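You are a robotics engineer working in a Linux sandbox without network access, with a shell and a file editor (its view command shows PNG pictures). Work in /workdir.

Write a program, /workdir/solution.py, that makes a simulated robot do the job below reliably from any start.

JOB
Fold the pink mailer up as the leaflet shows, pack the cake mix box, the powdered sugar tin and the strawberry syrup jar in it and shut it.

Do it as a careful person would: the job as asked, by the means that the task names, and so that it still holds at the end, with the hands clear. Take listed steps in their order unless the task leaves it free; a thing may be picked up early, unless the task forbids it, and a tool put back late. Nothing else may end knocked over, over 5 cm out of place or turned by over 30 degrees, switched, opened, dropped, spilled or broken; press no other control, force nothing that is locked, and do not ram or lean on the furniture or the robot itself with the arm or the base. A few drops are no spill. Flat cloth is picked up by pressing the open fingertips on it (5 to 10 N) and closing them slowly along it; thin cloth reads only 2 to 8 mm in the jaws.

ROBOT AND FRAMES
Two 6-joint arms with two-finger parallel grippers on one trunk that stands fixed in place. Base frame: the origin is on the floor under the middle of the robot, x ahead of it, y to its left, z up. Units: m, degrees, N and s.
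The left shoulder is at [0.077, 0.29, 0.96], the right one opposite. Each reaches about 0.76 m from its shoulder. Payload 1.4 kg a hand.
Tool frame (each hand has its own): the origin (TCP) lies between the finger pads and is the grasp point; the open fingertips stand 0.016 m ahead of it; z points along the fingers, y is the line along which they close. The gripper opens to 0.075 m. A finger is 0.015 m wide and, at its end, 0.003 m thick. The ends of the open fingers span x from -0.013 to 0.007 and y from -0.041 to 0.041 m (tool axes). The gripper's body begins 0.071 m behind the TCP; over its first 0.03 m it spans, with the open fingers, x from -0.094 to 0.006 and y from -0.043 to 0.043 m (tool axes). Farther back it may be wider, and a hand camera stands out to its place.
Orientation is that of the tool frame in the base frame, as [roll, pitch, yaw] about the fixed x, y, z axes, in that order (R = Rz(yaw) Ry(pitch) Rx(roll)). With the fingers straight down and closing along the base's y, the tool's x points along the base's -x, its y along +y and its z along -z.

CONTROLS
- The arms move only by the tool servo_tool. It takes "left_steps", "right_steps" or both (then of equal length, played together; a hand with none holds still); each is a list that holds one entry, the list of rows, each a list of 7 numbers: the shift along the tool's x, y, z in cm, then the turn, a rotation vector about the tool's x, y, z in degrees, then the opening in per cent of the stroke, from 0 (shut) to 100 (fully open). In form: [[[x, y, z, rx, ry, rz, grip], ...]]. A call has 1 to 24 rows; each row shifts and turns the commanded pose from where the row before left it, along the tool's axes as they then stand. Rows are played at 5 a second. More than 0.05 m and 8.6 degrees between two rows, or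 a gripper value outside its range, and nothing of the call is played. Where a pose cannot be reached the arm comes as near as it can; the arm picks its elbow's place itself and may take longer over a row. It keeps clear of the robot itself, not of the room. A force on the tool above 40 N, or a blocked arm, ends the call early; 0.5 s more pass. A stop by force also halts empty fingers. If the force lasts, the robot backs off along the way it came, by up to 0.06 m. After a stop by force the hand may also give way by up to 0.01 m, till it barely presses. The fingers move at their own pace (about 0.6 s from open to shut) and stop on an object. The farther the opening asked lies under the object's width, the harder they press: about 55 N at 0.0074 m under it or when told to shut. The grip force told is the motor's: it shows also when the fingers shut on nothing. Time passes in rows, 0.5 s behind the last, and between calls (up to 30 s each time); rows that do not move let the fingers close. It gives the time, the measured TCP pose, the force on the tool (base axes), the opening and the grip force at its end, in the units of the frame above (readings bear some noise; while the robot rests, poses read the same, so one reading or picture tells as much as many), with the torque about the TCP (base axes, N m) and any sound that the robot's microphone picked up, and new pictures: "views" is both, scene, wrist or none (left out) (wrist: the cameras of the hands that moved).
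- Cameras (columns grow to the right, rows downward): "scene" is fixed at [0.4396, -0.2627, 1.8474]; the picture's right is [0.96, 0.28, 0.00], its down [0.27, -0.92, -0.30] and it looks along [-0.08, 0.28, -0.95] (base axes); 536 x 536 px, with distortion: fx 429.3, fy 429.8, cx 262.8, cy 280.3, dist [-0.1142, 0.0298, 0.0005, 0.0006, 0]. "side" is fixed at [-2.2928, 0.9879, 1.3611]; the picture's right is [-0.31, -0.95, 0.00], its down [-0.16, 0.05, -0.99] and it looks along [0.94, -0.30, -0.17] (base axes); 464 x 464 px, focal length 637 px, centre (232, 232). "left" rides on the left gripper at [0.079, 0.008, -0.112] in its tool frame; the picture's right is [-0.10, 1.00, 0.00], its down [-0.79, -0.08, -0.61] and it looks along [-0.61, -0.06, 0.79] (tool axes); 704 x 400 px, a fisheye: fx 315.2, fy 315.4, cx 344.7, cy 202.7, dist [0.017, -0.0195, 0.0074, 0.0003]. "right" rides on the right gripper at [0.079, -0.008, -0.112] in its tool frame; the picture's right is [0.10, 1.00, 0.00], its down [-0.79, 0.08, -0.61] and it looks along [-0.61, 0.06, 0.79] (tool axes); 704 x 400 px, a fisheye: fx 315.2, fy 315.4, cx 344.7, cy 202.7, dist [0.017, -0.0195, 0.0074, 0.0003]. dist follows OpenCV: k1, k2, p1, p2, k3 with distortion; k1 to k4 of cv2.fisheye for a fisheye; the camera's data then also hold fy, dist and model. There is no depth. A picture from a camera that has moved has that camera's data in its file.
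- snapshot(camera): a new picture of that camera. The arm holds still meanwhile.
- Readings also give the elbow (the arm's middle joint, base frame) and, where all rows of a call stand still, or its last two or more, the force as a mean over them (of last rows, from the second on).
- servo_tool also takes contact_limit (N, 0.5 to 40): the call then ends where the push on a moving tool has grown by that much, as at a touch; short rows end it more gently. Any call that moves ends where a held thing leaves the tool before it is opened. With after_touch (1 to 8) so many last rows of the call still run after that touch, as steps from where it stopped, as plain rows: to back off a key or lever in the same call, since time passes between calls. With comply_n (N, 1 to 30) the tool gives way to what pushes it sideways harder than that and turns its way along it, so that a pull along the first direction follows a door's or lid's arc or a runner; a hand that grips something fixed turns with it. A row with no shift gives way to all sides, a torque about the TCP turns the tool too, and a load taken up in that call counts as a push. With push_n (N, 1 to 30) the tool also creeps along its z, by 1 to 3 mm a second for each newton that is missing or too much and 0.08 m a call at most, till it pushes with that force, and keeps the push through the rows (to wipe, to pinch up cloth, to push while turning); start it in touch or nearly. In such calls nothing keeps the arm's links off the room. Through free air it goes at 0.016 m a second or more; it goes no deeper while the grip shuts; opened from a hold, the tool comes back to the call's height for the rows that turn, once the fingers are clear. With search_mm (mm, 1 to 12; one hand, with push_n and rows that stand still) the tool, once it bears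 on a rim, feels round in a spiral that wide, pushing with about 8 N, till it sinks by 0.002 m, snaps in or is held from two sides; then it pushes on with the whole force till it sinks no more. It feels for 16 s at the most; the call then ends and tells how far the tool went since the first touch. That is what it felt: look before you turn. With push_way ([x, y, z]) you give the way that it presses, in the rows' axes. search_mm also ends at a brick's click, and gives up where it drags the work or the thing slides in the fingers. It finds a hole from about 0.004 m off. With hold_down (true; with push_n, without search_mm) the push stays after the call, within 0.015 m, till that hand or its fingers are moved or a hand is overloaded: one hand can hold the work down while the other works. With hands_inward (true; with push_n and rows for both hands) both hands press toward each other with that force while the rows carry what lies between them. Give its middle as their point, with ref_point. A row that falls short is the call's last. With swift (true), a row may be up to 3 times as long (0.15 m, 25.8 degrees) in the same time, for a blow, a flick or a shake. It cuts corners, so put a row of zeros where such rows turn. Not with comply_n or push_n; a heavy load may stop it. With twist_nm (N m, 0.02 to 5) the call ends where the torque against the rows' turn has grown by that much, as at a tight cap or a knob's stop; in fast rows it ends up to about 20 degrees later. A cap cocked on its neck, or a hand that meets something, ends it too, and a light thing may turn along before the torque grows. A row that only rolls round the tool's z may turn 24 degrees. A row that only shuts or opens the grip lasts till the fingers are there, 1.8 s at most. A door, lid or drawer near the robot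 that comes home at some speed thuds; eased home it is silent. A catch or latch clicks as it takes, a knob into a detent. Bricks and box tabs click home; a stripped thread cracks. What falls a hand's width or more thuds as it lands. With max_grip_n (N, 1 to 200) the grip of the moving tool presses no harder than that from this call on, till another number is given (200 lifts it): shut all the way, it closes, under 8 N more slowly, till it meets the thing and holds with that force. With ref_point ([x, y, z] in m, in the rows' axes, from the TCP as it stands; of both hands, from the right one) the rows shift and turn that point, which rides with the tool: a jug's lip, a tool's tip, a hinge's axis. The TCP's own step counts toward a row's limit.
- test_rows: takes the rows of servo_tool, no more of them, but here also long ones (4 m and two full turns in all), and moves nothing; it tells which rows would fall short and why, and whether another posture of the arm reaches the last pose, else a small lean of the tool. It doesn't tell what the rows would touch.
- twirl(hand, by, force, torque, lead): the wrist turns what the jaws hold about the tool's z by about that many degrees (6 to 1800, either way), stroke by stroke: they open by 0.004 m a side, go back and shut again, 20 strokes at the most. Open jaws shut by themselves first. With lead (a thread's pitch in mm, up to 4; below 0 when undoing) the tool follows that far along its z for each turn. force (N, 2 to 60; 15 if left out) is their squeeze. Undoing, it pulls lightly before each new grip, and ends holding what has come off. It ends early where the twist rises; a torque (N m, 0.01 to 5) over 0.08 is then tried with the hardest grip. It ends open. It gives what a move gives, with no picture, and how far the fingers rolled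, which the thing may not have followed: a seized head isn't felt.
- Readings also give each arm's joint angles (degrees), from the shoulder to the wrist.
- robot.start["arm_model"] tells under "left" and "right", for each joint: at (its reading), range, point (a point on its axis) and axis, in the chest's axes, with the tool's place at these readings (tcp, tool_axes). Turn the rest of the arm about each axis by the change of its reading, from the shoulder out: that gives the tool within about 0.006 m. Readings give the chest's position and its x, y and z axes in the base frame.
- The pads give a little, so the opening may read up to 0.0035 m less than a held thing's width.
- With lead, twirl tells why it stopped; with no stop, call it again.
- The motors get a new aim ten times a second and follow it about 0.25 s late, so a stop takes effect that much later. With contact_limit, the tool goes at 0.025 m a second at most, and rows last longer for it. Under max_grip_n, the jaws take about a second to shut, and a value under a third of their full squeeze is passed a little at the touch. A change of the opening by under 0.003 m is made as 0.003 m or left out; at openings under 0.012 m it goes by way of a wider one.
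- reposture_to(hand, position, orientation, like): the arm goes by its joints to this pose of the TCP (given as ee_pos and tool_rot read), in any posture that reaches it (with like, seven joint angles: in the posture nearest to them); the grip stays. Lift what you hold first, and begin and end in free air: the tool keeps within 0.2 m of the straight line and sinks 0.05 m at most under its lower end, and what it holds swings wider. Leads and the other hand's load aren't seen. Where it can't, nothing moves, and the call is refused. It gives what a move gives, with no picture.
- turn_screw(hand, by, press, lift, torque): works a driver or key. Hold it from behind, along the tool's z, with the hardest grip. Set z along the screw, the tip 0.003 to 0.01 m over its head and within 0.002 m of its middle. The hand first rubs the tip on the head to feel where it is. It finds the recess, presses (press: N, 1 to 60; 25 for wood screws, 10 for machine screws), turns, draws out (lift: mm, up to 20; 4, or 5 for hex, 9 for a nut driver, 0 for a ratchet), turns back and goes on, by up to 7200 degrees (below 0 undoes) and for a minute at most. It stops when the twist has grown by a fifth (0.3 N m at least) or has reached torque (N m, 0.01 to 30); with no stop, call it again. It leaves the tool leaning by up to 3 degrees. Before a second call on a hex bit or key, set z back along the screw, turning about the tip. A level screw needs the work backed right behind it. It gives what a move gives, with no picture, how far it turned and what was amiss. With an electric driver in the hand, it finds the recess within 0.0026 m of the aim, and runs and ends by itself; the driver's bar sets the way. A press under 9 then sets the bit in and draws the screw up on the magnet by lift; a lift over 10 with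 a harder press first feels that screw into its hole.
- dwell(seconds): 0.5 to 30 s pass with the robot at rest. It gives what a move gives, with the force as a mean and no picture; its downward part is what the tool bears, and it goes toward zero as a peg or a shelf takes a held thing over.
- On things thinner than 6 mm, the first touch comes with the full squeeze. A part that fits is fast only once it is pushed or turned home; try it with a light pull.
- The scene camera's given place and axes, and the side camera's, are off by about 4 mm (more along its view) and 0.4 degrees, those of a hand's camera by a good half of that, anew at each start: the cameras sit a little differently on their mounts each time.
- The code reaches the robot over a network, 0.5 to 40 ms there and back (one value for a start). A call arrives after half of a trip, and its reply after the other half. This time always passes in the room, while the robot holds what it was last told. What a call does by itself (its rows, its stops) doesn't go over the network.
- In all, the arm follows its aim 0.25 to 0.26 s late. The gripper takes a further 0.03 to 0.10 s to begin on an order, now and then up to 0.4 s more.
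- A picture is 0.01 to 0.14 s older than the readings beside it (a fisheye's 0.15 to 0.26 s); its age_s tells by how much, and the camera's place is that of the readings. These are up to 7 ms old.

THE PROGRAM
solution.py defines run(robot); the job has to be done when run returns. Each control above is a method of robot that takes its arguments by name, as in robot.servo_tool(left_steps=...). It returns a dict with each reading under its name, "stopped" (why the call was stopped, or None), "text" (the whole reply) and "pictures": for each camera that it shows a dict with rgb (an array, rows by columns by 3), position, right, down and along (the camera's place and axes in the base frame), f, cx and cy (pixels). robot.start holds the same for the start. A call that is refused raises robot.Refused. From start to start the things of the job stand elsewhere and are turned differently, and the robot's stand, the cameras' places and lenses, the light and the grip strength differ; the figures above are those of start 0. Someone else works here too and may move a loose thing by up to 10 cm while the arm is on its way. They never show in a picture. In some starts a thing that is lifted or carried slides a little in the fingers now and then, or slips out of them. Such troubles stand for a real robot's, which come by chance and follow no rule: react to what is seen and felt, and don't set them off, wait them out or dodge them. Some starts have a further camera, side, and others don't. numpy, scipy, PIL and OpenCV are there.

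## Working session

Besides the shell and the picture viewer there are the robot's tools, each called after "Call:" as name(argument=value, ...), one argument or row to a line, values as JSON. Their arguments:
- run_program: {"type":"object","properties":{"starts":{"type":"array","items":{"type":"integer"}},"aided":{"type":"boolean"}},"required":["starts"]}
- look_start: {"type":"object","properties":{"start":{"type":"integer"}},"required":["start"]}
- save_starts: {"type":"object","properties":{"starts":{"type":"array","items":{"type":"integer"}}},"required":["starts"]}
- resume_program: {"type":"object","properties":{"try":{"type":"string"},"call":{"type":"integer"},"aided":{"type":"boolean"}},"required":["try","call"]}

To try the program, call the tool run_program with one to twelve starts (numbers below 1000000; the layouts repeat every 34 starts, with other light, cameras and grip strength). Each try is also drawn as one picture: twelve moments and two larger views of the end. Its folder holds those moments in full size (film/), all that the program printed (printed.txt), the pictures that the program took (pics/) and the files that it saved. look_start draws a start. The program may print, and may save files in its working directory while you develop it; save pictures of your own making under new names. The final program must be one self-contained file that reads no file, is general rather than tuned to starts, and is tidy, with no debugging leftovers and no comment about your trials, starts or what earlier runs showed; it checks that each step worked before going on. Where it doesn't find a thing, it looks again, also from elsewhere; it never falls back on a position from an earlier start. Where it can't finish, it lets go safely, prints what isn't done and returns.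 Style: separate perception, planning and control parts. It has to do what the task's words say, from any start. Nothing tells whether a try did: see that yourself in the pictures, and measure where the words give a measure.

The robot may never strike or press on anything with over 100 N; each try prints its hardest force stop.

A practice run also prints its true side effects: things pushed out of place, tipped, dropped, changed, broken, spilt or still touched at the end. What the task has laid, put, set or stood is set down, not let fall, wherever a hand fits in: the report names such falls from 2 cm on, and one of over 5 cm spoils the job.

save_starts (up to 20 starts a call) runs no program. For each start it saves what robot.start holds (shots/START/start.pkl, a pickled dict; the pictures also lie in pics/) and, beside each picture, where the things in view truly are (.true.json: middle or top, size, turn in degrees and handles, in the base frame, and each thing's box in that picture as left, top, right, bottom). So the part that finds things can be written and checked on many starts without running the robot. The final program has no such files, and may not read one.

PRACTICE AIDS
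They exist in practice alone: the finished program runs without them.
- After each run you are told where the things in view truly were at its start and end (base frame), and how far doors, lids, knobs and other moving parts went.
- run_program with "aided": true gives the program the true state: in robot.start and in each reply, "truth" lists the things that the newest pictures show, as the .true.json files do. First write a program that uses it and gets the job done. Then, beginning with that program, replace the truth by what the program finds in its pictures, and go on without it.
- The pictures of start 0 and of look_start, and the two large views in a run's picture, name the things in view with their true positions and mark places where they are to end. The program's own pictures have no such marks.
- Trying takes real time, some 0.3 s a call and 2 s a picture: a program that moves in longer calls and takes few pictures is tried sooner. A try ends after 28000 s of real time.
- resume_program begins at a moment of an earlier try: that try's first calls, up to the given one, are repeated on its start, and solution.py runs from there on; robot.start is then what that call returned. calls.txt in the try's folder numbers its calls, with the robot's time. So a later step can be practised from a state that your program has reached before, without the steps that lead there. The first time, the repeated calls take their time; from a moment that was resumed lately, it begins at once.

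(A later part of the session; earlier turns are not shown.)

```bash
cd /workdir; cat src/f1_steps.py
```

```text
# ---------------------------------------------------------------------------------------------
# Planning: the moves of each step
# ---------------------------------------------------------------------------------------------

CREASE_MOMENT = {'front': 300, 'back ear': 90, 'inner': 170, 'wing': 100, 'lid': 270, 'flap': 250}     # N mm
LIFTED = 5          # from this angle on, a finger gets under a panel's edge
LEAST = {'inner': 9, 'front': 85, 'back ear': 81, 'front ear': 81, 'wing': 86}     # the angles at which panels must come to rest
WALL_LEAN = 34
HEEL = np.array([6., 0, -71])      # where the gripper's body meets a rim, in the tool frame
DRAG_PRESS, BOARD_PRESS = 7, 18     # N
PRESS_RADIUS = 66   # how far from its crease the front wall is pressed down
FLAP_GRIP = 43      # how far from its crease the flap is pushed


def kind(name):
    return name if isinstance(name, str) else name[0]


def viewing_ways(_, target, toward, pitch, roll, far):
    """A pose from which the camera has the target in the part of its picture that the fingers leave free."""
    R = rz(toward) @ ry(-pitch) @ rx(roll) @ DOWN
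    return [Way(frame(R, target - R @ (far * np.array([-sin(25), 0, cos(25)]) + CAMERA)), OPEN, room=35)]


def viewing_options(hand, target, swing=0, pitch=8, roll=0, far=340):
    """Poses round the wished one; `swing` turns the line of sight from the arm's own direction to the other side."""
    side = SIDES[HANDS.index(hand)]
    toward = np.degrees(np.arctan2(*(target - MOUNT[hand])[1::-1]))
    return [Option(0.008 * abs(a) + 0.012 * abs(b) + 0.003 * abs(c), hand, viewing_ways, target, toward - side * (swing + a), pitch + b, side * roll, far + c)
            for a, b, c in product((0, 20, -20, 40, -40), (0, 10, -10, 22, -22), (0, 50, -40, 100))]


def viewing_plan(planner, target, spread=30, **wish):
    """Both hands, or the one that is free, look at the target, each at a point `spread` to its own side."""
    left, right = (viewing_options(hand, target + (0, side * spread, 0), **wish) for hand, side in zip(HANDS, SIDES))
    plan = Plan(0) if planner.keeper else planner.supposing(floor=0).best_pair(left, right)
    return plan if plan.options else planner.best(left + right)


def pinch_lift_ways(mailer, name, along, camera, lean, top):
    """Open jaws across a flat panel: hover, set down, and roll about the inner tip to `top` degrees."""
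    E, length = mailer.crease(name), PANELS[name].length
    inner = -1 if camera == 0 else 1
    width = min(OPEN, length + 5)
    touch = (name,)
    down = way(E, (along, width - length - 7, CARD + 6 * abs(sin(lean))), camera, (lean, -2), width, inner, touch=touch)
    pivot = E @ shift(along, width - length - 7, CARD)
    rolled = [replace(down, pose=pivot @ frame(rx(-a)) @ inverse(pivot) @ down.pose, angles={name: a}) for a in (0, top / 2, top)]
    return [down.moved(E, z=45), down] + [w.pressing(E, (0, 0, -n)) for w, n in zip(rolled, (20, 20, 14))]


def pinch_lift_plan(planner, name):
    places, tops = {'inner': (0, 20, -20), 'front': (30, -30, 60, -60), 'back ear': (0,)}[kind(name)], (50, 40, 32)
    return planner.best([Option(0.004 * abs(lean) + 0.65 * (abs(lean) > 15) + 0.015 * (tops[0] - top) + 0.02 * k, hand, pinch_lift_ways, name, along, camera, lean, top)
                         for hand, camera, lean, top, (k, along) in product(HANDS, (0, 180), (0, 8, -8, 15, -15, 24, -24), tops, enumerate(places))])


def scoop_ways(mailer, name, along, camera, lean, last):
    """The inner face of one finger comes down outside a lifted panel's edge and folds it to `last` degrees."""
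    E, length, first = mailer.crease(name), PANELS[name].length, mailer.angle(name)
    outer = 1 if camera == 0 else -1
    force = CREASE_MOMENT[kind(name)] / length
    ways = []
    for a in np.linspace(first, last, 9):
        radius = length - np.interp(a, [10, 60, 90], [1, 10, 15])
        behind = a - np.interp(a, [10, 25, 60, 90], [5, 10, 4, 1.5])
        w = way(E, (along, -radius * cos(behind), CARD / 2 + radius * sin(behind)), camera,
                (lean, -np.interp(a, [10, 60, 120, 160], [15, 15, 5, 0])), np.interp(a, [10, 60, 90], [45, 35, 24]),
                outer, angles={name: a}, touch=(name,))
        inward, onward = np.interp(a, [10, 50, 80], [1.2, .8, 0]) * force, (a > first) * np.interp(a, [130, 150], [0.9, 2 if name == 'front' else 1]) * force
        ways.append(w.pressing(E, (0, inward * cos(a) + onward * sin(a), onward * cos(a) - inward * sin(a))))
    return [ways[0].moved(E, y=-13, z=50), ways[0].moved(E, y=-13)] + ways


def press_way(F, place, camera, lean, touch):
    """Shut fingertips on the plane of frame F."""
    return way(F, (*place, 4 * sin(np.hypot(*lean))), camera, lean, touch=touch)


def hold_ways(mailer, place, camera, lean, press, states):
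    """Shut fingertips that press on the card while the creases pass through `states`."""
    down = press_way(mailer.pose @ shift(z=CARD), place, camera, lean, ('base', ('outer', 1), ('outer', -1)))
    return [down.moved(mailer.pose, z=45), down.pressing(mailer.pose, (0, 0, -press))] + [replace(down, angles=s) for s in states]


def hold_options(F, hand, places, make, *args, tilts=(22, 40), step=0.05):
    """Options for pressing at one of the places in frame F; each place costs `step` more than the one before."""
    toward = np.degrees(np.arctan2(*apply(inverse(F), MOUNT[hand])[1::-1]))
    leans = [(0, 0)] + list(product(tilts, (0, 35, -35, 70, -70, 105, -105)))
    return [Option(0.004 * tilt + step * k, hand, make, place, toward + camera, (tilt * cos(toward + side), tilt * sin(toward + side)), *args)
            for (k, place), (tilt, side), camera in product(enumerate(places), leans, (0, 50, -50, 95, -95))
            if tilt < 30 or abs(wrap(side - camera)) <= 125]


def scoop_plan(planner, name):
    if name == 'front':
        places, last, holds, press = (55, -55, 30, -30), 142, [(x, 22) for x in (0, 35, -35, 65, -65)], 22
    else:
        places, last, holds, press = (0,), 163, [(name[1] * x, y) for x, y in [(-30, 80), (0, 40), (-60, 40), (60, 0), (0, 0)]], 12
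    states = [{name: a} for a in (planner.mailer.angle(name), 90, 120, last)]
    workers = [Option(0.004 * abs(lean) + 0.02 * k, hand, scoop_ways, name, along, camera, lean, last)
               for hand, camera, lean, (k, along) in product(HANDS, (0, 180), (0, 15, -15, 30, -30), enumerate(places))]
    return planner.best_pair(workers, [o for hand in HANDS for o in hold_options(planner.mailer.pose, hand, holds, hold_ways, press, states)])


def overfold_ways(mailer, along, camera, lean):
    """Shut fingertips that help to press the front wall down, past the angle at which its ears meet the sides."""
    E = mailer.crease('front')
    over, down = (way(E, (along, -PRESS_RADIUS * cos(a), CARD + PRESS_RADIUS * sin(a)), camera, (lean, 0), angles={'front': a},
                      touch=('front',), room=6) for a in (138, 158))
    return [over.moved(E, z=45), over, down.pressing(E, (0, 0, -30))]


def overfold_plan(planner, side):
    return planner.best([Option(0.004 * lean + 0.002 * (60 - along), hand, overfold_ways, side * along, camera, side * lean)
                         for hand, along, camera, lean in product(HANDS, (60, 40, 75), (0, 180, -90, 90, -135, -45), (0, 15, 25))])


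def touching(w, mailer, name, force=0.0):
    """The waypoint, shifted till its fingers just touch a panel's outer face, and pushing on it."""
    F = mailer.bent(w.angles).frames()[name]
    outline = np.array(PANELS[name].outline, np.float32)
    points = apply(inverse(F) @ w.pose, hand_points(w.width)[:2 * len(FINGER)])
    near = points[np.abs(points[:, 2]) < 45]
    beyond = np.array([-cv2.pointPolygonTest(outline, (float(x), float(y)), True) for x, y, _ in near])
    depth = (near[:, 2] - 1.2 * np.maximum(beyond, 0) ** 1.5).max()
    return w.moved(F, z=-depth).pressing(F, (0, 0, force))


def clamp_ways(mailer, angle, along, camera, lean, states, height, width):
    """Jaws that come down astride the standing front wall and hold it at `angle`."""
    W = mailer.crease('front') @ about(rx(90 - angle), (0, 0, CARD / 2))
    down = way(W, (along, 0, height), camera, (lean, 0), width, touch=('front',))
    return [down.moved(W, z=60), down] + [replace(down, width=CARD, angles={'front': angle, **s}) for s in states]


def clamp_options(angle, places, states, height=45, width=50):
    return [Option(0.004 * abs(lean) + 0.04 * k, hand, clamp_ways, angle, along, camera, lean, states, height, width)
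            for hand, camera, lean, (k, along) in product(HANDS, (0, 180), (0, 15, -15, 30, -30, 42, -42), enumerate(places))]


def front_ear_ways(mailer, side, wall, camera, swing, lean, last):
    """Shut fingers that sweep a front ear round, from behind its outer face."""
    name, M = ('front ear', side), mailer.pose
    ways = []
    for a in np.linspace(mailer.angle(name) - 8, last, 9):
        angles = {'front': wall, name: a}
        point = apply(inverse(M) @ mailer.bent(angles).frames()[name], (side * 151, -110, 0))
        w = way(M, point, 90 + side * (camera + swing * (a / last - 0.5)), (side * lean[0], lean[1]), angles=angles, touch=(name,))
        ways.append(touching(w, mailer, name, 2.0 * (a > mailer.angle(name))))
    return [ways[0].moved(M, y=-14, z=55), ways[0].moved(M, y=-14)] + ways + [ways[5].moved(M, z=55)]


def front_ear_plan(planner, side, wall=86, last=162):
    workers = [Option(0.004 * np.hypot(*lean) + 0.001 * abs(camera - 90), hand, front_ear_ways, side, wall, camera, swing, lean, last)
               for hand, camera, swing, lean in product(HANDS, (90, 120, 150, 180, 210), (0, 60), [(0, 0), (15, 0), (28, 0), (15, -15), (15, 15)])]
    return planner.best_pair(workers, clamp_options(wall, [-side * x for x in (45, 25, 65)], [{('front ear', side): a} for a in (0, last)]))


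def back_ear_ways(mailer, side, lean, tilt, last):
    """Shut fingers that bend a standing back ear inward, from behind its outer face."""
    name, M, ways = ('back ear', side), mailer.pose, []
    for a in np.linspace(mailer.angle(name) - 8, last, 6):
        point = apply(inverse(M) @ mailer.bent({name: a}).frames()[name], (side * 148, 110, 0))
        w = way(M, point, -90, (side * lean, -tilt), angles={name: a}, touch=(name,))
        ways.append(touching(w, mailer, name, 2.0 * (a > mailer.angle(name))))
    return [ways[0].moved(M, x=side * 12, y=-30, z=50), ways[0].moved(M, x=side * 12)] + ways


def back_ear_plan(planner, side, last):
    return planner.best([Option(0.004 * lean + 0.01 * (34 - tilt), HANDS[side > 0], back_ear_ways, side, lean, tilt, last)
                         for lean, tilt in product((0, 12, 24), (34, 26))])


def crank_ways(mailer, side, spot, lean, stroke, back, splay, ahead, stop=92):
    """Jaws that take a standing back ear at `spot`. They first turn with it, so that the back wall rises
    by `stroke` while the mailer slides `ahead`, and then press it down to its stop while it pivots between
    them and the hand leans `back`. The ear is splayed, to keep the fingers off the front ear."""
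    name, M, first = ('back ear', side), mailer.pose, mailer.angle('back')
    ear = mailer.bent({name: 90}).frames()[name]
    point = apply(inverse(M) @ ear, (side * spot[0], spot[1], CARD / 2))
    start = way(M, point, -90, (0, lean), CARD, angles={name: 90, 'back': first}, touch=(name,))
    pad = np.array([-4, 0, 8])

    def turned(wall, part, slip=0.0):
        angles, carry = {name: 90 - part * splay, 'back': wall}, shift(*part * ahead * M[:3, 1])
        pose = carry @ mailer.bent(angles).frames()[name] @ inverse(ear) @ start.pose @ about(ry(slip), pad)
        return replace(start, pose=pose, angles=angles, carry=carry)

    rise = []
    for t in np.linspace(0, 1, 5):
        w = turned(first + t * stroke, t)
        rise.append(w.pressing(M, np.array([0, min(ahead / 8, 3), -6]) * (t > 0), apply(inverse(w.pose) @ w.carry @ M, (side * 90, 5, 0))))
    rest = stop - first - stroke
    press = [turned(stop - rest + t * rest, 1, t * rest + t * t * back).pressing(M, (0, -2, -11), pad) for t in np.linspace(0, 1, 5)]
    opened = replace(start, width=40)
    return [opened.moved(M, y=-25, z=45), opened] + rise + press


def crank_side(mailer):
    """The side of the ear by which the back wall is raised: that toward which the mailer lies or points."""
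    return -1 if mailer.pose[1, 3] + 3 * wrap(heading(mailer.pose) + 90) > 0 else 1


def crank_plan(planner, ahead):
    side = crank_side(planner.mailer)
    return planner.best([Option(0.03 * max(60 - lean - end, 0) + 0.005 * (back + splay - 18), HANDS[side > 0], crank_ways,
                                side, (149, 101), lean, lean + end, back, splay, ahead)
                         for lean, end, back, splay in product(range(-6, 25, 3), (48, 45, 42), (0, 4, 8), (18, 23))])


def roll_ways(mailer, side, along, camera, lean, tilt, radius=26):
    """Shut fingers lift a side by its edge. Then the jaws part, and the inner finger rolls it over the
    ears, close to the rim so that the rim takes its share of the bend, and closes it against the outer one."""
    outer, rim, inner = ('outer', side), ('rim', side), ('inner', side)
    E, start = mailer.crease(outer), mailer.angle(inner) + mailer.angle(rim)
    touch = (outer, rim, inner)
    finger = -1 if camera == 0 else 1

    def state(wall, top):
        share = np.interp(top - start, [0, 24, 100, 170], [0, 12, 80, 85])
        return {outer: wall, rim: share, inner: top - share}

    def spot(angles, r):
        return apply(inverse(E) @ mailer.bent(angles).frames()[inner], (side * (188 + r), side * along, 0))

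    lift = []
    for wall, top, overlap, width in [(0, 0, 20, 0), (5, 14, 20, 0), (15, 27, 24, 0), (35, 27, 28, 10), (55, 26, 30, 30)]:
        angles = state(wall, start + top)
        edge, slope = spot(angles, 71), max(wall + start + top, 90 - tilt)
        overlap = min(overlap, (edge[2] - 6) / sin(slope))
        point = edge + overlap * np.array([0, cos(slope), -sin(slope)]) - (4 - width / 10) * np.array([0, sin(slope), cos(slope)])
        w = way(E, point, camera, (lean, -tilt), width, finger, angles=angles, touch=touch)
        lift.append(w.pressing(E, np.array([0, 1.4, 1.3 * cos(wall + 20)]) * (wall > 0)))
    for wall, top, r, back, width, force in [(72, 21, 38, 24, 52, (1.3, 0)), (86, 18, radius, 20, 56, (1.8, -1)), (90, 35, radius, 18, 60, (3.8, -3)),
                                             (90, 75 - start, radius, 15, 62, (2.5, -4.5)), (90, 95 - start, radius, 14, 62, (1.2, -5))]:
        angles = state(wall, start + max(top, 18))
        w = way(E, spot(angles, r), camera, (lean, -back), width, finger, angles=angles, touch=touch)
        lift.append(touching(w, mailer, inner).pressing(E, (0, *force)))
    close = []
    for t, (top, r, back, slack, down) in zip(np.linspace(0, 1, 5), [(115, 0, 10, 9, 5), (135, 2, 4, 6, 5), (148, 8, 0, 4, 4), (156, 20, 0, 3, 2), (160, 33, 0, 3, 1)]):
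        angles = state(90, top)
< truncated lines 243-272 >
...           for along, lean, tilt in product((0, -12), (18, 25, 32), (35, 28))])


# Where the goods stand in the box, and how far the hand leans away from the lid to set them there.
PLACES = {'tin': ((32, 28), (38, 42)), 'cake': ((-32, 4), (26, 32)), 'jar': ((37, -28), (21, 26))}
WEIGHT = {'cake': 1.9, 'tin': 0.8, 'jar': 1.0}       # N


def grasp_of(good, lean, tilt=0, skew=0):
    """Open jaws round a good that stands at the origin, across its width."""
    F = frame(rz(skew) @ ry(tilt), (0, 0, good.size[2] - np.interp(lean, [45, 60], [17, 13])))
    return way(F, (0, 2 + lean / 20, 0), -90, (0, -lean), min(OPEN, good.size[0] + 22), touch=(good.name, 'board'), room=6)


def set_at(grasp, pose, **changes):
    return replace(grasp, pose=pose @ grasp.pose, **changes)


def take_ways(grasp, source):
    down = set_at(grasp, source)
    return [down.moved(down.pose, z=-15).moved(source, z=50), down]


def pack_ways(mailer, good, lean, spin, skew):
    """Take a good from where it stands, and set it in its place in the box."""
    grasp, target = grasp_of(good, lean), mailer.pose @ frame(rz(skew), (*PLACES[good.name][0], CARD))
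    put = set_at(grasp, target, width=good.size[0] + 7, room=1, touch=tuple(PLACES))
    return take_ways(grasp, good.pose @ frame(rz(spin))) + [put.moved(target, y=-20, z=100), put.moved(target, y=-3, z=45), put]


def pack_plan(planner, good):
    leans, spins, skews = PLACES[good.name][1], range(0, 360, 20 if good.round else 180), (0, 15, -15) if good.round else (0,)
    return planner.best([Option(0.004 * abs(skew) + 0.02 * abs(lean - leans[0]), hand, pack_ways, good, lean, spin, skew)
                         for hand, lean, spin, skew in product(HANDS, leans, spins, skews)])


def free_spots(planner, good, hand, far):
    """Poses on the table or the board, about `far` from the arm's foot, where a good may stand for a while."""
    board = planner.block('board')
    spots = np.array(list(product(range(280, 700, 20), range(-560, 560, 20), [TABLE])), float)
    radial = np.degrees(np.arctan2(*(spots - MOUNT[hand]).T[1::-1]))
    rim = np.vstack([good.outline, (good.outline + np.roll(good.outline, 1, 0)) / 2])
    poses, worth = [], []
    for spin in (0,) if good.round else (0, 30, -30, 60, -60):
        turns = np.array([rz(a - 90 + spin) for a in radial])
        feet = spots[:, None] + (turns[:, :, :2] @ rim.T).transpose(0, 2, 1)
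        on_board = -outside(apply(inverse(board.pose), spots), board.edges) - 35
        room = np.minimum(outside(apply(inverse(board.pose), feet), board.edges).min(1) - 12, -outside(spots, planner.table) - 25)
        room = np.minimum(np.maximum(room, on_board), outside(apply(inverse(planner.mailer.pose), feet), EDGES[0]).min(1) - 40)
        for b in planner.blocks:
            if b is not good and b is not board:
                room = np.minimum(room, outside(apply(inverse(b.pose), feet), b.edges).min(1) - 15)
        for k in np.flatnonzero(room > 0):
            poses.append(frame(turns[k], spots[k] + (0, 0, board.size[2] * (on_board[k] > 0))))
            worth.append(min(room[k], 25) - 0.15 * abs(np.linalg.norm(spots[k, :2] - MOUNT[hand][:2]) - far) - 0.2 * abs(spin))
    chosen = []
    for k in np.argsort(worth)[::-1]:
        if len(chosen) < 10 and all(max(np.divide(apart(poses[k], c), (45, 20))) > 1 for c in chosen):
            chosen.append(poses[k])
    return chosen


def fetch_ways(_, good, grasp, spin, target=None):
    """Take a good and, if there is a target, set it down there."""
    ways = take_ways(grasp, good.pose @ frame(rz(spin)))
    if target is not None:
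        over, put = take_ways(replace(grasp, width=min(OPEN, good.size[0] + 14)), target)
        ways += [over, put.moved(target, z=25), put]
    return ways


def take_plan(planner, good, hand):
    """Takes a good in whatever grasp reaches it."""
    slants = [(0, 0)] if good.round else list(product((0, 8, -8, 15, -15), (0, 10, -10, 18, -18)))
    grasps = [(0.003 * lean + 0.025 * np.hypot(*slant), grasp_of(good, lean, *slant)) for lean, slant in product((0, 15, 30, 42, 50, 55), slants)]
    spins = range(0, 360, 10 if good.round else 180)
    return planner.best([Option(cost, hand, fetch_ways, good, grasp, spin) for (cost, grasp), spin in product(grasps, spins)])


def take_value(planner, moved, good):
    """How well a good could be taken if things stood elsewhere; `moved` gives their motions by name."""
    supposed = planner.supposing(floor=0, blocks=[b.at(moved.get(b.name, np.eye(4)) @ b.pose) for b in planner.blocks])
    return max(take_plan(supposed, supposed.block(good.name), hand).value for hand in HANDS)


def fetch_plan(planner, good):
    """Takes a far good and sets it down where it can be taken anew."""
    for plan in sorted((take_plan(planner, good, hand) for hand in HANDS), key=lambda p: -p.value):
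        for take in plan.options:
            lean = np.degrees(np.arccos(-take.args[1].pose[2, 2]))
            for spot in free_spots(planner, good, take.hand, np.interp(lean, [30, 55], [440, 560])):
                puts = planner.best([Option(take.cost, take.hand, fetch_ways, *take.args, spot @ frame(rz(spin)))
                                     for spin in range(0, 360, 20 if good.round else 180)], floor=min(plan.value, 0.6 - take.cost) - 0.01)
                if puts.options and pack_plan(planner.supposing(floor=0.4), good.at(spot)).options:
                    return puts
    return Plan(planner.floor)


def nudge_ways(_, place, camera, lean, good):
    """Shut fingertips push one end of the cake box aside, so that it turns."""
    start = way(good.pose, (*place, 13), camera, lean, touch=('board',), room=5)
    end = replace(start.moved(good.pose, x=-np.sign(place[0]) * 48, y=-np.sign(place[1]) * 6), touch=('board', good.name))
    return [start.moved(good.pose, z=50), start, end.pressing(good.pose, (-np.sign(place[0]), 0, 0))]


def nudge_plan(planner, good):
    """Turns a cake box that lies across the arms' way toward one of them."""
    plans, now = [Plan(planner.floor)], take_value(planner, {}, good)
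    others = [b for b in planner.blocks if b.name in PLACES and b is not good]
    for face, end in product(SIDES, SIDES):
        motion = good.pose @ about(rz(face * end * 27), (0, -end * 25, 0)) @ inverse(good.pose)
        foot = apply(motion @ good.pose, np.c_[np.vstack([good.outline, good.outline * (1, 0)]), np.zeros(8)])
        gain = take_value(planner, {good.name: motion}, good) - now
        if gain > 0.15 and all(outside(apply(inverse(b.pose), foot), b.edges).min() > 0 for b in others):
            plan = planner.supposing(floor=0.3).best([o for hand in HANDS for o in hold_options(
                good.pose, hand, [(face * 43, end * 42)], nudge_ways, good, tilts=(22, 40, 50))])
            plans += [Plan(min(plan.value, now + gain), plan.options)] * bool(plan.options)
    return max(plans, key=lambda p: p.value)


def shove_ways(_, place, camera, lean, board, by):
    """Shut fingertips press on the board and take it along."""
    down = press_way(board.pose @ shift(z=board.size[2]), place, camera, lean, ('board',))
    along = [replace(down.moved(np.eye(4), *by * t), touch=('board', 'palm', *PLACES)) for t in (0.5, 1)]
    return [down.moved(board.pose, z=45), down] + along + [along[-1].moved(board.pose, z=45)]


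def shove_plan(planner, by):
    """Shifts the board by a vector. The nearer the fingers are to the line along which its middle goes, the less it turns."""
    board = planner.block('board')
    x, y, _ = unit(by) @ board.pose[:3, :3]
    places = sorted(product((-110, -80, -45, 0, 45, 80, 110), (-62, 0, 62)), key=lambda p: abs(p[0] * y - p[1] * x) - 0.2 * (p[0] * x + p[1] * y))
    return planner.best([o for hand in HANDS for o in hold_options(board.pose, hand, places, shove_ways, board, by, tilts=(22, 40, 52), step=0.025)])


def wing_ways(mailer, side, swing, start, end, last=174, radius=47):
    """Shut fingertips sweep a wing forward and round onto the lid. They push low down, so that the lid gives little."""
    name, M, first = ('wing', side), mailer.pose, mailer.angle(('wing', side))
    ways = []
    for a in np.r_[first - 6, np.linspace(first + 15, last, 9)]:
        angles = {name: a, 'lid': mailer.angle('lid') + 7 * cos(a) * (a > first)}
        point = apply(inverse(M) @ mailer.bent(angles).frames()[name], (side * (97 + radius), 200, 0))
        lean = side * np.interp(a, [0, 70, 170], [start[0], 30, end[0]]), -np.interp(a, [15, 140], [start[1], end[1]])
        w = way(M, point, -90 - side * swing * np.clip(a / 140, 0, 1), lean, angles=angles, touch=(name, 'lid'))
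        ways.append(touching(w, mailer, name, CREASE_MOMENT['wing'] / radius * (a > first)))
    return [ways[0].moved(M, x=side * 45, y=12, z=25), ways[0].moved(M, y=12)] + ways + [ways[6].moved(M, x=side * 30, y=-25, z=30)]


def wing_plan(planner, side):
    workers = [Option(0.002 * abs(swing) + 0.005 * start[1], HANDS[side > 0], wing_ways, side, swing, start, end)
               for swing, start, end in product((0, 30, -30), ((25, 0), (35, 0), (35, 10), (42, 20)), ((25, 50), (10, 50)))]
    states = [{('wing', side): a} for a in (0, 90, 160)]
    return planner.best_pair(workers, clamp_options(planner.mailer.angle('front'), [-side * x for x in (30, 55, 75)], states, 52, 24))


def twist_ways(mailer, along, skew, last):
    """Jaws that take the flap by its edge and turn it forward, while the lid stays where it is."""
    def holding(lid, flap, width=CARD):
        angles = {'lid': lid, 'flap': flap}
        F = mailer.bent(angles).frames()['flap'] @ frame(rx(-90), (along, 336, CARD / 2))
        return way(F, (0, 0, -22), 90 - 90 * np.sign(skew), (skew, 0), width, angles=angles, touch=('flap',), room=8)

    start, free = holding(mailer.angle('lid'), mailer.angle('flap'), 44), holding(5, last, 30)
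    turned = [holding(3, a).pressing(mailer.pose, (0, 1, -4)) for a in np.linspace(mailer.angle('flap') + 12, last, 6)]
    return [start.moved(start.pose, z=-40), start] + turned + [free, free.moved(free.pose, z=-55)]


def over_lid(mailer, along, skew, lid, flap, lean, slack):
    """Jaws across the crease between lid and flap: one tip on the flap, the other `slack` off the lid."""
    angles = {'lid': lid, 'flap': flap}
    frames, F = mailer.bent(angles).frames(), mailer.pose @ frame(rx(lean))
    point = apply(frames['flap'], (along, 269.5 + FLAP_GRIP, 0))
    width = apply(inverse(frames['lid']), point)[2] / -(frames['lid'][:3, 2] @ F[:3, 1]) + slack
    camera = 90 - 90 * np.sign(skew)
    return way(F, apply(inverse(F), point), camera, (skew, 0), width, int(cos(camera)), angles=angles, touch=('lid', 'flap'), room=5)


def lid_ways(mailer, first, along, skew, final, tuck=128):
    """The jaws bend the flap under the lid, swing the lid down by it and lead the flap in behind the front
    wall. Then the lower fingertip comes off, and the upper one takes the lid home."""
    M = mailer.pose
    fold = [over_lid(mailer, along, skew, 3, first, 0, 27).moved(M, z=14)]
    for lid, flap, slack, force in [(5, first + 3, 27, (0.3, -5)), (8, 96, 26, (0.7, -5.5)), (7, 114, 26, (1, -5.5)),
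                                    (5, tuck + 4, 22, (1, -4.5)), (6, tuck + 3, 0, (0.5, -3))]:
        fold.append(over_lid(mailer, along, skew, lid, flap, 0, slack).pressing(M, (0, *force)))
    spot = apply(inverse(mailer.bent(fold[-1].angles).frames()['lid']) @ fold[-1].pose, fold[-1].at * (1, -1, 1))

    def on_lid(lid, flap, gap, press):
        angles = {'lid': lid, 'flap': flap}
        frames = mailer.bent(angles).frames()
        upper = apply(inverse(M) @ frames['lid'], spot)
        lower = apply(inverse(M) @ frames['flap'], (along, 269.5 + np.interp(gap, [0, 25], [FLAP_GRIP, 12]), -gap))
        _, y, z = upper - lower
        F = M @ frame(rx(np.degrees(np.arctan2(z, y))), upper)
        w = way(F, (0, 0, 0), 90 - 90 * np.sign(skew), (np.interp(lid, [10, 60], [skew, final]), 0), np.hypot(y, z), -np.sign(skew),
                angles=angles, touch=('lid', 'flap'), room=4)
        return w.pressing(M, (0, 0, -press), w.at * (1, gap > 0, 1))

    swing = [on_lid(*state) for state in [(18, tuck + 2, 0, 2.2), (33, tuck + 1, 0, 2.4), (47, tuck, 0, 2.6), (59, tuck - 3, 0, 3), (68, 115, 0, 3)]]
    home = [on_lid(*state) for state in [(70, 105, 4, 3), (73, 101, 14, 3), (81, 96, 24, 3.5), (90, 90, 25, 4)]]
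    return [fold[0].moved(fold[0].pose, z=-35)] + fold + swing + home + [home[-1].moved(M, z=70)]


def lid_plan(planner):
    """One hand turns the flap level, and the other one takes it over from there."""
    mailer, plans = planner.mailer, [Plan(planner.floor)]
    for (hand, side), last in product(zip(HANDS, (-1, 1)), (80, 70)):
        shut = planner.best([Option(0.004 * (skew + final) + 0.002 * along, hand, lid_ways, last, side * along, side * skew, side * final)
                             for along, skew, final in product((15, 30), (26, 33, 40), (8, 16, 26))])
        if shut.options:
            beside = planner.rate(hand, shut.ways(mailer)[hand][:3])[1]
            twists = [Option(0.003 * skew + 0.002 * abs(along - 50), OTHER[hand], twist_ways, -side * along, -side * skew, last)
                      for along, skew in product((50, 65, 35), (32, 42, 50))]
            twist = planner.best([o for o in twists if arms_gap(planner.rate(o.hand, o.ways(mailer)[-3:])[1], beside) > 0.5])
            if twist.options:
                plans.append(Plan(min(shut.value, twist.value) - 0.02 * (80 - last), twist.options + shut.options))
    return max(plans, key=lambda p: p.value)


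def drag_ways(mailer, place, camera, lean, target):
    """Shut fingertips press on the base and go along with it to the target pose."""
    over, down = hold_ways(mailer, place, camera, lean, DRAG_PRESS, [])
    motions = [blend(mailer.pose, target, t) @ inverse(mailer.pose) for t in np.linspace(0, 1, 4)]
    ways = [replace(down, pose=m @ down.pose, carry=m) for m in motions]
    return [over] + ways + [ways[-1].moved(target, z=45)]


def drag_plan(planner, target):
    left, right = (hold_options(planner.mailer.pose, hand, [(side * 140, 0), (side * 130, -30), (side * 140, 35), (side * 90, -40), (side * 75, 30)], drag_ways, target)
                   for hand, side in zip(HANDS, (-1, 1)))
    first = []
    for _ in range(4):
        first += planner.best([o for o in right if o not in first]).options
    return planner.best_pair(first, left)


def carry_ways(mailer, side, target):
    """Jaws that take a rolled side and go along with it to the target pose."""
    down = astride(mailer, side, 30, 30)
    motions = [blend(mailer.pose, target, t) @ inverse(mailer.pose) for t in np.linspace(0, 1, 4)]
    return [down.moved(down.pose, z=-75), down] + [replace(down, pose=m @ down.pose, carry=m) for m in motions]


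def carry_plan(planner, target):
    return planner.best([Option(0, HANDS[side > 0], carry_ways, side, target) for side in SIDES if planner.mailer.angle(('outer', side)) > 70])
```

```bash
cd /workdir; sed -n 236,275p src/f1_steps.py; cat src/f0_planning.py
```

```text
                                             (90, 75 - start, radius, 15, 62, (2.5, -4.5)), (90, 95 - start, radius, 14, 62, (1.2, -5))]:
        angles = state(wall, start + max(top, 18))
        w = way(E, spot(angles, r), camera, (lean, -back), width, finger, angles=angles, touch=touch)
        lift.append(touching(w, mailer, inner).pressing(E, (0, *force)))
    close = []
    for t, (top, r, back, slack, down) in zip(np.linspace(0, 1, 5), [(115, 0, 10, 9, 5), (135, 2, 4, 6, 5), (148, 8, 0, 4, 4), (156, 20, 0, 3, 2), (160, 33, 0, 3, 1)]):
        angles = state(90, top)
        point = spot(angles, radius + r) * (1 - t, 1, 1) + (t * side * 10, 0, 0)
        w = way(E, point, camera, (lean + t * (-side * WALL_LEAN - lean), -back), point[1] + 1.5 + slack, finger, angles=angles,
                touch=touch + (('front ear', side), ('back ear', side), 'palm'))
        close.append(w.pressing(E, (0, 0, -down)))
    return [lift[0].moved(E, y=-50, z=50), lift[0].moved(E, y=-16)] + lift + close + [astride(mailer, side, 18, 13), astride(mailer, side, 13, 15, 22, 6)]


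def astride(mailer, side, height, width, press=0, cant=0):
    """Jaws on both faces of a rolled side, leaning clear of the lid. From low enough the palm bears on the rim;
    a hand that is canted about it pushes the inner wall's foot outward."""
    angles = {('outer', side): 90, ('rim', side): 90, ('inner', side): 90}
    w = way(mailer.pose, (side * 104.5, 10, height), -90, (0, -WALL_LEAN), width, angles=angles,
            touch=(*angles, ('front ear', side), ('back ear', side), 'palm'))
    w.pose = w.pose @ about(rx(-cant * side * np.sign(w.pose[:3, 1] @ mailer.pose[:3, 0])), HEEL)
    return w.pressing(mailer.pose, (0.65 * side * cant, 0, -press), HEEL) if press else w


def seat_ways(mailer, side):
    down = astride(mailer, side, 20, 44)
    return [down.moved(down.pose, z=-85), down]


def seat_plan(planner, side):
    return planner.best([Option(0, HANDS[side > 0], seat_ways, side)])


def roll_plan(planner, side):
    return planner.best([Option(0.004 * abs(lean - 25) + 0.01 * (35 - tilt) - 0.004 * along, HANDS[side > 0], roll_ways,
                                side, side * along, 90 + side * 90, -side * lean, tilt)
                         for along, lean, tilt in product((0, -12), (18, 25, 32), (35, 28))])


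# Where the goods stand in the box, and how far the hand leans away from the lid to set them there.
# ---------------------------------------------------------------------------------------------
# Planning: poses, clearance, routes
# ---------------------------------------------------------------------------------------------

@dataclass
class Way:
    """A waypoint of one hand."""
    pose: np.ndarray
    width: float = 0
    force: np.ndarray = field(default_factory=lambda: np.zeros(3))     # pressed on the world, base axes
    at: np.ndarray = field(default_factory=tip)                        # where it acts, tool frame
    angles: dict = field(default_factory=dict)                         # creases as they then stand
    touch: tuple = ()                                                  # panels that the fingers may meet
    room: float = 12                                                   # the clearance that is ample here
    carry: np.ndarray = field(default_factory=lambda: np.eye(4))       # how the mailer has then been moved

    def moved(self, F, x=0, y=0, z=0):
        """The same waypoint, shifted along the axes of frame F and without force."""
        return replace(self, pose=shift(*F[:3, :3] @ (x, y, z)) @ self.pose, force=np.zeros(3))

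    def pressing(self, F, force, at=None):
        return replace(self, force=F[:3, :3] @ np.array(force, float), at=self.at if at is None else at)


def way(F, point, camera, lean=(0, 0), width=0, finger=0, **more):
    """Fingers down at a point of frame F. The camera lies toward the heading `camera`, and the hand's
    top leans by `lean` toward x and y. `finger` picks the tip that is placed: 1, -1, or 0 for the middle."""
    at = tip(finger * width / 2)
    R = turn((-lean[1], lean[0], 0)) @ rz(camera + 180) @ DOWN
    return Way(F @ frame(R, np.array(point) - R @ at), width, at=at, **more)


class Stance:
    """An arm at a waypoint, with what is needed to measure its clearance."""

    def __init__(self, arm, w):
        (q, self.room), self.mount = arm.joints(w.pose), MOUNT[arm.hand]
        self.pose, self.width, self.load, self.spare = w.pose, w.width, arm.load, max(w.room - 12, 0) / 2
        self.true = balls(links(arm.hand, q + arm.offsets), w.width) + arm.base_error
        if w.force.any():
            q = q + arm.torques(q, w) / STIFFNESS
            self.room = min(self.room, room_of(q) + 2)
        self.read = balls(links(arm.hand, q), w.width)

    def ease(self):
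        """Room to the joint limits, the trunk's plate and the arm's own foot: 1 is ample, 0 is none."""
        over = np.concatenate([self.read, self.true])[:, ::2] - (160, 868)
        plate = np.where(over.max(1) > 0, np.hypot(*np.maximum(over, 0).T), over.max(1)) - np.tile(RADII, 2)
        foot = np.linalg.norm((self.read - self.mount).clip((-np.inf, -np.inf, 20)) - (0, 0, 20), axis=1) - RADII
        return min(self.room / 7, (plate.min() + 4) / 14, (foot[:HAND_BALLS + 5].min() - 55) / 20)

    def clearance(self, mailer, blocks=(), touch=(), wanted=12):
        """Room to the table, the mailer and the blocks, in parts of what is wanted."""
        hand = hand_points(self.width)
        points = np.vstack([apply(self.pose, np.vstack([hand, self.load])), self.true[HAND_BALLS:]])
        radii = np.r_[np.zeros(len(hand) + len(self.load)), RADII[HAND_BALLS:]]
        frames = np.array(list(mailer.frames().values()) + [b.pose for b in blocks])
        edges = np.concatenate([EDGES] + [[b.edges] for b in blocks])
        middle, half = np.array([(CARD / 2, 0)] * len(EDGES) + [(b.size[2] / 2,) * 2 for b in blocks]).T[:, :, None]
        local = (points - frames[:, None, :3, 3]) @ frames[:, :3, :3]
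        beside = (local[..., :2] @ edges[..., :2].transpose(0, 2, 1) + edges[:, None, :, 2]).max(-1)
        gaps = np.hypot(beside.clip(0), (np.abs(local[..., 2] - middle) - half).clip(0)) - radii
        height = points[:, 2] - radii - TABLE - CARD
        if touch:
            fingers = np.arange(len(points)) < (len(hand) if 'palm' in touch else 2 * len(FINGER))
            flat = (frames[:, 2, 2] > 0.99) & (np.abs(frames[:, 2, 3] - TABLE) < 10)
            met = [i for i, name in enumerate(NAMES + [b.name for b in blocks]) if name in touch or (flat[i] and name in PANELS)]
            gaps[np.ix_(met, fingers)] = np.inf
            height[fingers] += np.where(hand[fingers[:len(hand)], 2] > -20, np.inf, 4)
        return min(gaps.min() - 3, height.min()) / wanted


def arms_gap(one, other):
    """Room between stances of the two arms, as the controller reckons it and as it truly is."""
    least = np.inf
    for side in ('read', 'true'):
        a, b = (np.vstack([getattr(s, side) for s in stances]) for stances in (one, other))
        least = min(least, (cdist(a, b) - np.tile(RADII, len(one))[:, None] - np.tile(RADII, len(other))).min())
    return (least + 3 - one[0].spare - other[0].spare) / 15


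PARKED = {hand: way(np.eye(4), (250, 400 * s, 980), 180 + 20 * s) for hand, s in zip(HANDS, SIDES)}


class Option:
    """One way of making a move: its cost, the hand, and how its waypoints follow from the mailer."""

    whim = 0.0      # how much chance adds to the costs, so that a move that has failed is made in another way
    random = np.random.default_rng(0)

    def __init__(self, cost, hand, make, *args):
        self.cost, self.hand, self.make, self.args = cost + Option.whim * Option.random.random(), hand, make, args

    def ways(self, mailer):
        return self.make(mailer, *self.args)


@dataclass
class Plan:
    """The options that were chosen, one a hand. Its value is the room that they leave, less their cost."""
    value: float
    options: tuple = ()

    def ways(self, mailer):
        return {option.hand: option.ways(mailer) for option in self.options}


class Planner:
    """Rates and chooses ways for the arms among the mailer and the blocks."""

    def __init__(self, arms):
        self.arms = arms
        self.mailer = None
        self.blocks = []
        self.table = None       # lines round the part of the table that things were seen to stand on
        self.keeper = None      # the hand that keeps hold of the mailer
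        self.floor = -0.6       # the least value of a plan

    def block(self, name):
        for block in self.blocks:
            if block.name == name:
                return block
        raise Trouble(f'the {name} was not found')

    def supposing(self, **changes):
        planner = copy(self)
        vars(planner).update(changes)
        return planner

    def rate(self, hand, ways, beat=-np.inf):
        """The least room along the waypoints (1 at most), and their stances. Gives up below `beat`."""
        stances, worst = [], 1.0
        for w in ways:
            stances.append(Stance(self.arms[hand], w))
            worst = min(worst, stances[-1].ease())
            if worst <= beat:
                return worst, stances
        for w, stance in zip(ways, stances):
            mailer = Mailer(w.carry @ self.mailer.pose, {**self.mailer.angles, **w.angles})
            worst = min(worst, stance.clearance(mailer, self.blocks, w.touch, w.room))
            if worst <= beat:
                break
        return worst, stances

    def best(self, options, beside=(), floor=None, rated=None):
        """The plan of the best option. `beside` are stances of the other arm; `rated` keeps ratings from call to call."""
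        plan = Plan(self.floor if floor is None else floor)
        if self.keeper and not beside:
            beside = [Stance(self.arms[self.keeper], self.arms[self.keeper].goal)]
        for option in sorted(options, key=lambda o: o.cost):
            if 1 - option.cost <= plan.value:
                break
            if option.hand == self.keeper:
                continue
            if rated is None:
                room, stances = self.rate(option.hand, option.ways(self.mailer), plan.value + option.cost)
            else:
                if option not in rated:
                    rated[option] = self.rate(option.hand, option.ways(self.mailer), plan.value + option.cost)
                room, stances = rated[option]
            if beside and room - option.cost > plan.value:
                room = min(room, arms_gap(stances, beside))
            if room - option.cost > plan.value:
                plan = Plan(room - option.cost, (option,))
        return plan

    def best_pair(self, workers, helpers):
        """The plan of the best of the workers' options together with one of the helpers' for the other hand."""
        ranked, rated, plan = [], {}, Plan(self.floor)
        for option in workers:
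            room, stances = self.rate(option.hand, option.ways(self.mailer), self.floor + option.cost)
            ranked.append((room - option.cost, option, stances))
        for own, option, stances in sorted(ranked, key=lambda r: -r[0]):
            if own <= plan.value:
                break
            helps = self.best([o for o in helpers if o.hand != option.hand], stances, plan.value, rated)
            if helps.options:
                plan = Plan(min(own, helps.value), (option, *helps.options))
        return plan

    def route(self, goals, attempt=0):
        """Waypoints that take the hands in `goals` there through free air: hand -> list, of equal lengths."""
        rng = np.random.default_rng(attempt)
        for extra, wanted in ((4, 30),) * (attempt > 0) + ((0, 20), (3, 14), (6, 10), (10, 6)):
            nodes = {hand: self._stops(hand, goals.get(hand), extra, rng) for hand in HANDS}
            legs = {}
            path = self._search(nodes, lambda a, b: self._free(nodes, legs, a, b, wanted))
            if path:
                return {hand: [w for a, b in zip(path, path[1:]) for w in legs[hand, a[k], b[k]][0]]
                        for k, hand in enumerate(HANDS) if hand in goals}
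        raise Trouble('no free route for the arms')

    def _stops(self, hand, goal, extra, rng):
        """Joint angles and widths of the start, the goal and places to pass by."""
        arm = self.arms[hand]
        ends = [arm.goal] + ([goal] if goal else [])
        passes = []
        if goal:
            for end in ends:
                passes += [end.moved(np.eye(4), z=60), end.moved(end.pose, z=-60), end.moved(end.pose, z=-50).moved(np.eye(4), z=110)]
            passes.append(replace(PARKED[hand], width=goal.width))
            for k in range(extra):
                near = blend(ends[k % 2].pose, PARKED[hand].pose, rng.uniform(0, 0.7))
                passes.append(Way(shift(*rng.normal((0, 0, 50), 50)) @ near, ends[k % 2].width))
        stops = [(*arm.joints(w.pose), w.width) for w in ends + passes]
        return [(q, width) for k, (q, room, width) in enumerate(stops) if k < len(ends) or room > 3]

    @staticmethod
    def _search(nodes, free):
        """Shortest path over pairs of stops; legs are tested only when they are about to be used."""
        Q = [np.array([q for q, _ in nodes[hand]]) for hand in HANDS]
        cost = [np.abs((q[:, None] - q) * (1, 1, 1, .6, .6, .4)).max(-1) for q in Q]
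        pairs = list(product(*(range(len(q)) for q in Q)))
        goal = tuple(min(1, len(q) - 1) for q in Q)

        def length(a, b):
            parts = [cost[k][a[k], b[k]] for k in (0, 1)]
            return max(parts) + 0.3 * min(parts) + 0.05

        queue, seen = [(0, 0, [(0, 0)])], set()
        while queue:
            _, gone, path = heappop(queue)
            if path[-1] in seen or (len(path) > 1 and not free(*path[-2:])):
                continue
            if path[-1] == goal:
                return path
            seen.add(path[-1])
            for pair in pairs:
                if pair not in seen:
                    far = gone + length(path[-1], pair)
                    heappush(queue, (far + length(pair, goal), far, path + [pair]))
        return None

    def _free(self, nodes, legs, a, b, wanted, count=12):
        for k, hand in enumerate(HANDS):
            if (hand, a[k], b[k]) not in legs:
                arm, (qa, wa), (qb, wb) = self.arms[hand], nodes[hand][a[k]], nodes[hand][b[k]]
                ways = [Way(arm.pose_at(qa + (qb - qa) * t), wa + (wb - wa) * t) for t in np.linspace(0, 1, count + 1)]
                stances = [Stance(arm, w) for w in ways]
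                ok = True
                if a[k] != b[k]:
                    rooms = [min(s.ease() * 2, s.clearance(self.mailer, self.blocks, (), wanted)) for s in stances]
                    ok = self._keeps(rooms, a[k] == 0, b[k] == 1)
                legs[hand, a[k], b[k]] = ways[1:], stances, ok
        (_, left, left_ok), (_, right, right_ok) = (legs[hand, a[k], b[k]] for k, hand in enumerate(HANDS))
        gaps = [arms_gap([one], [other]) * 15 / wanted for one, other in zip(left, right)] if left_ok and right_ok else None
        return bool(gaps) and self._keeps(gaps, a == (0, 0), all(k == min(1, len(nodes[hand]) - 1) for k, hand in zip(b, HANDS)))

    @staticmethod
    def _keeps(rooms, from_start, to_goal):
        """Whether a leg keeps its room; next to the route's ends it may have as little as they have."""
        needed = np.ones(len(rooms))
        fade = np.linspace(0, 1.5, len(rooms))
        if from_start:
            needed = np.minimum(needed, rooms[0] - 0.1 + fade)
        if to_goal:
            needed = np.minimum(needed, rooms[-1] - 0.1 + fade[::-1])
        return bool((np.array(rooms) >= needed).all())
```

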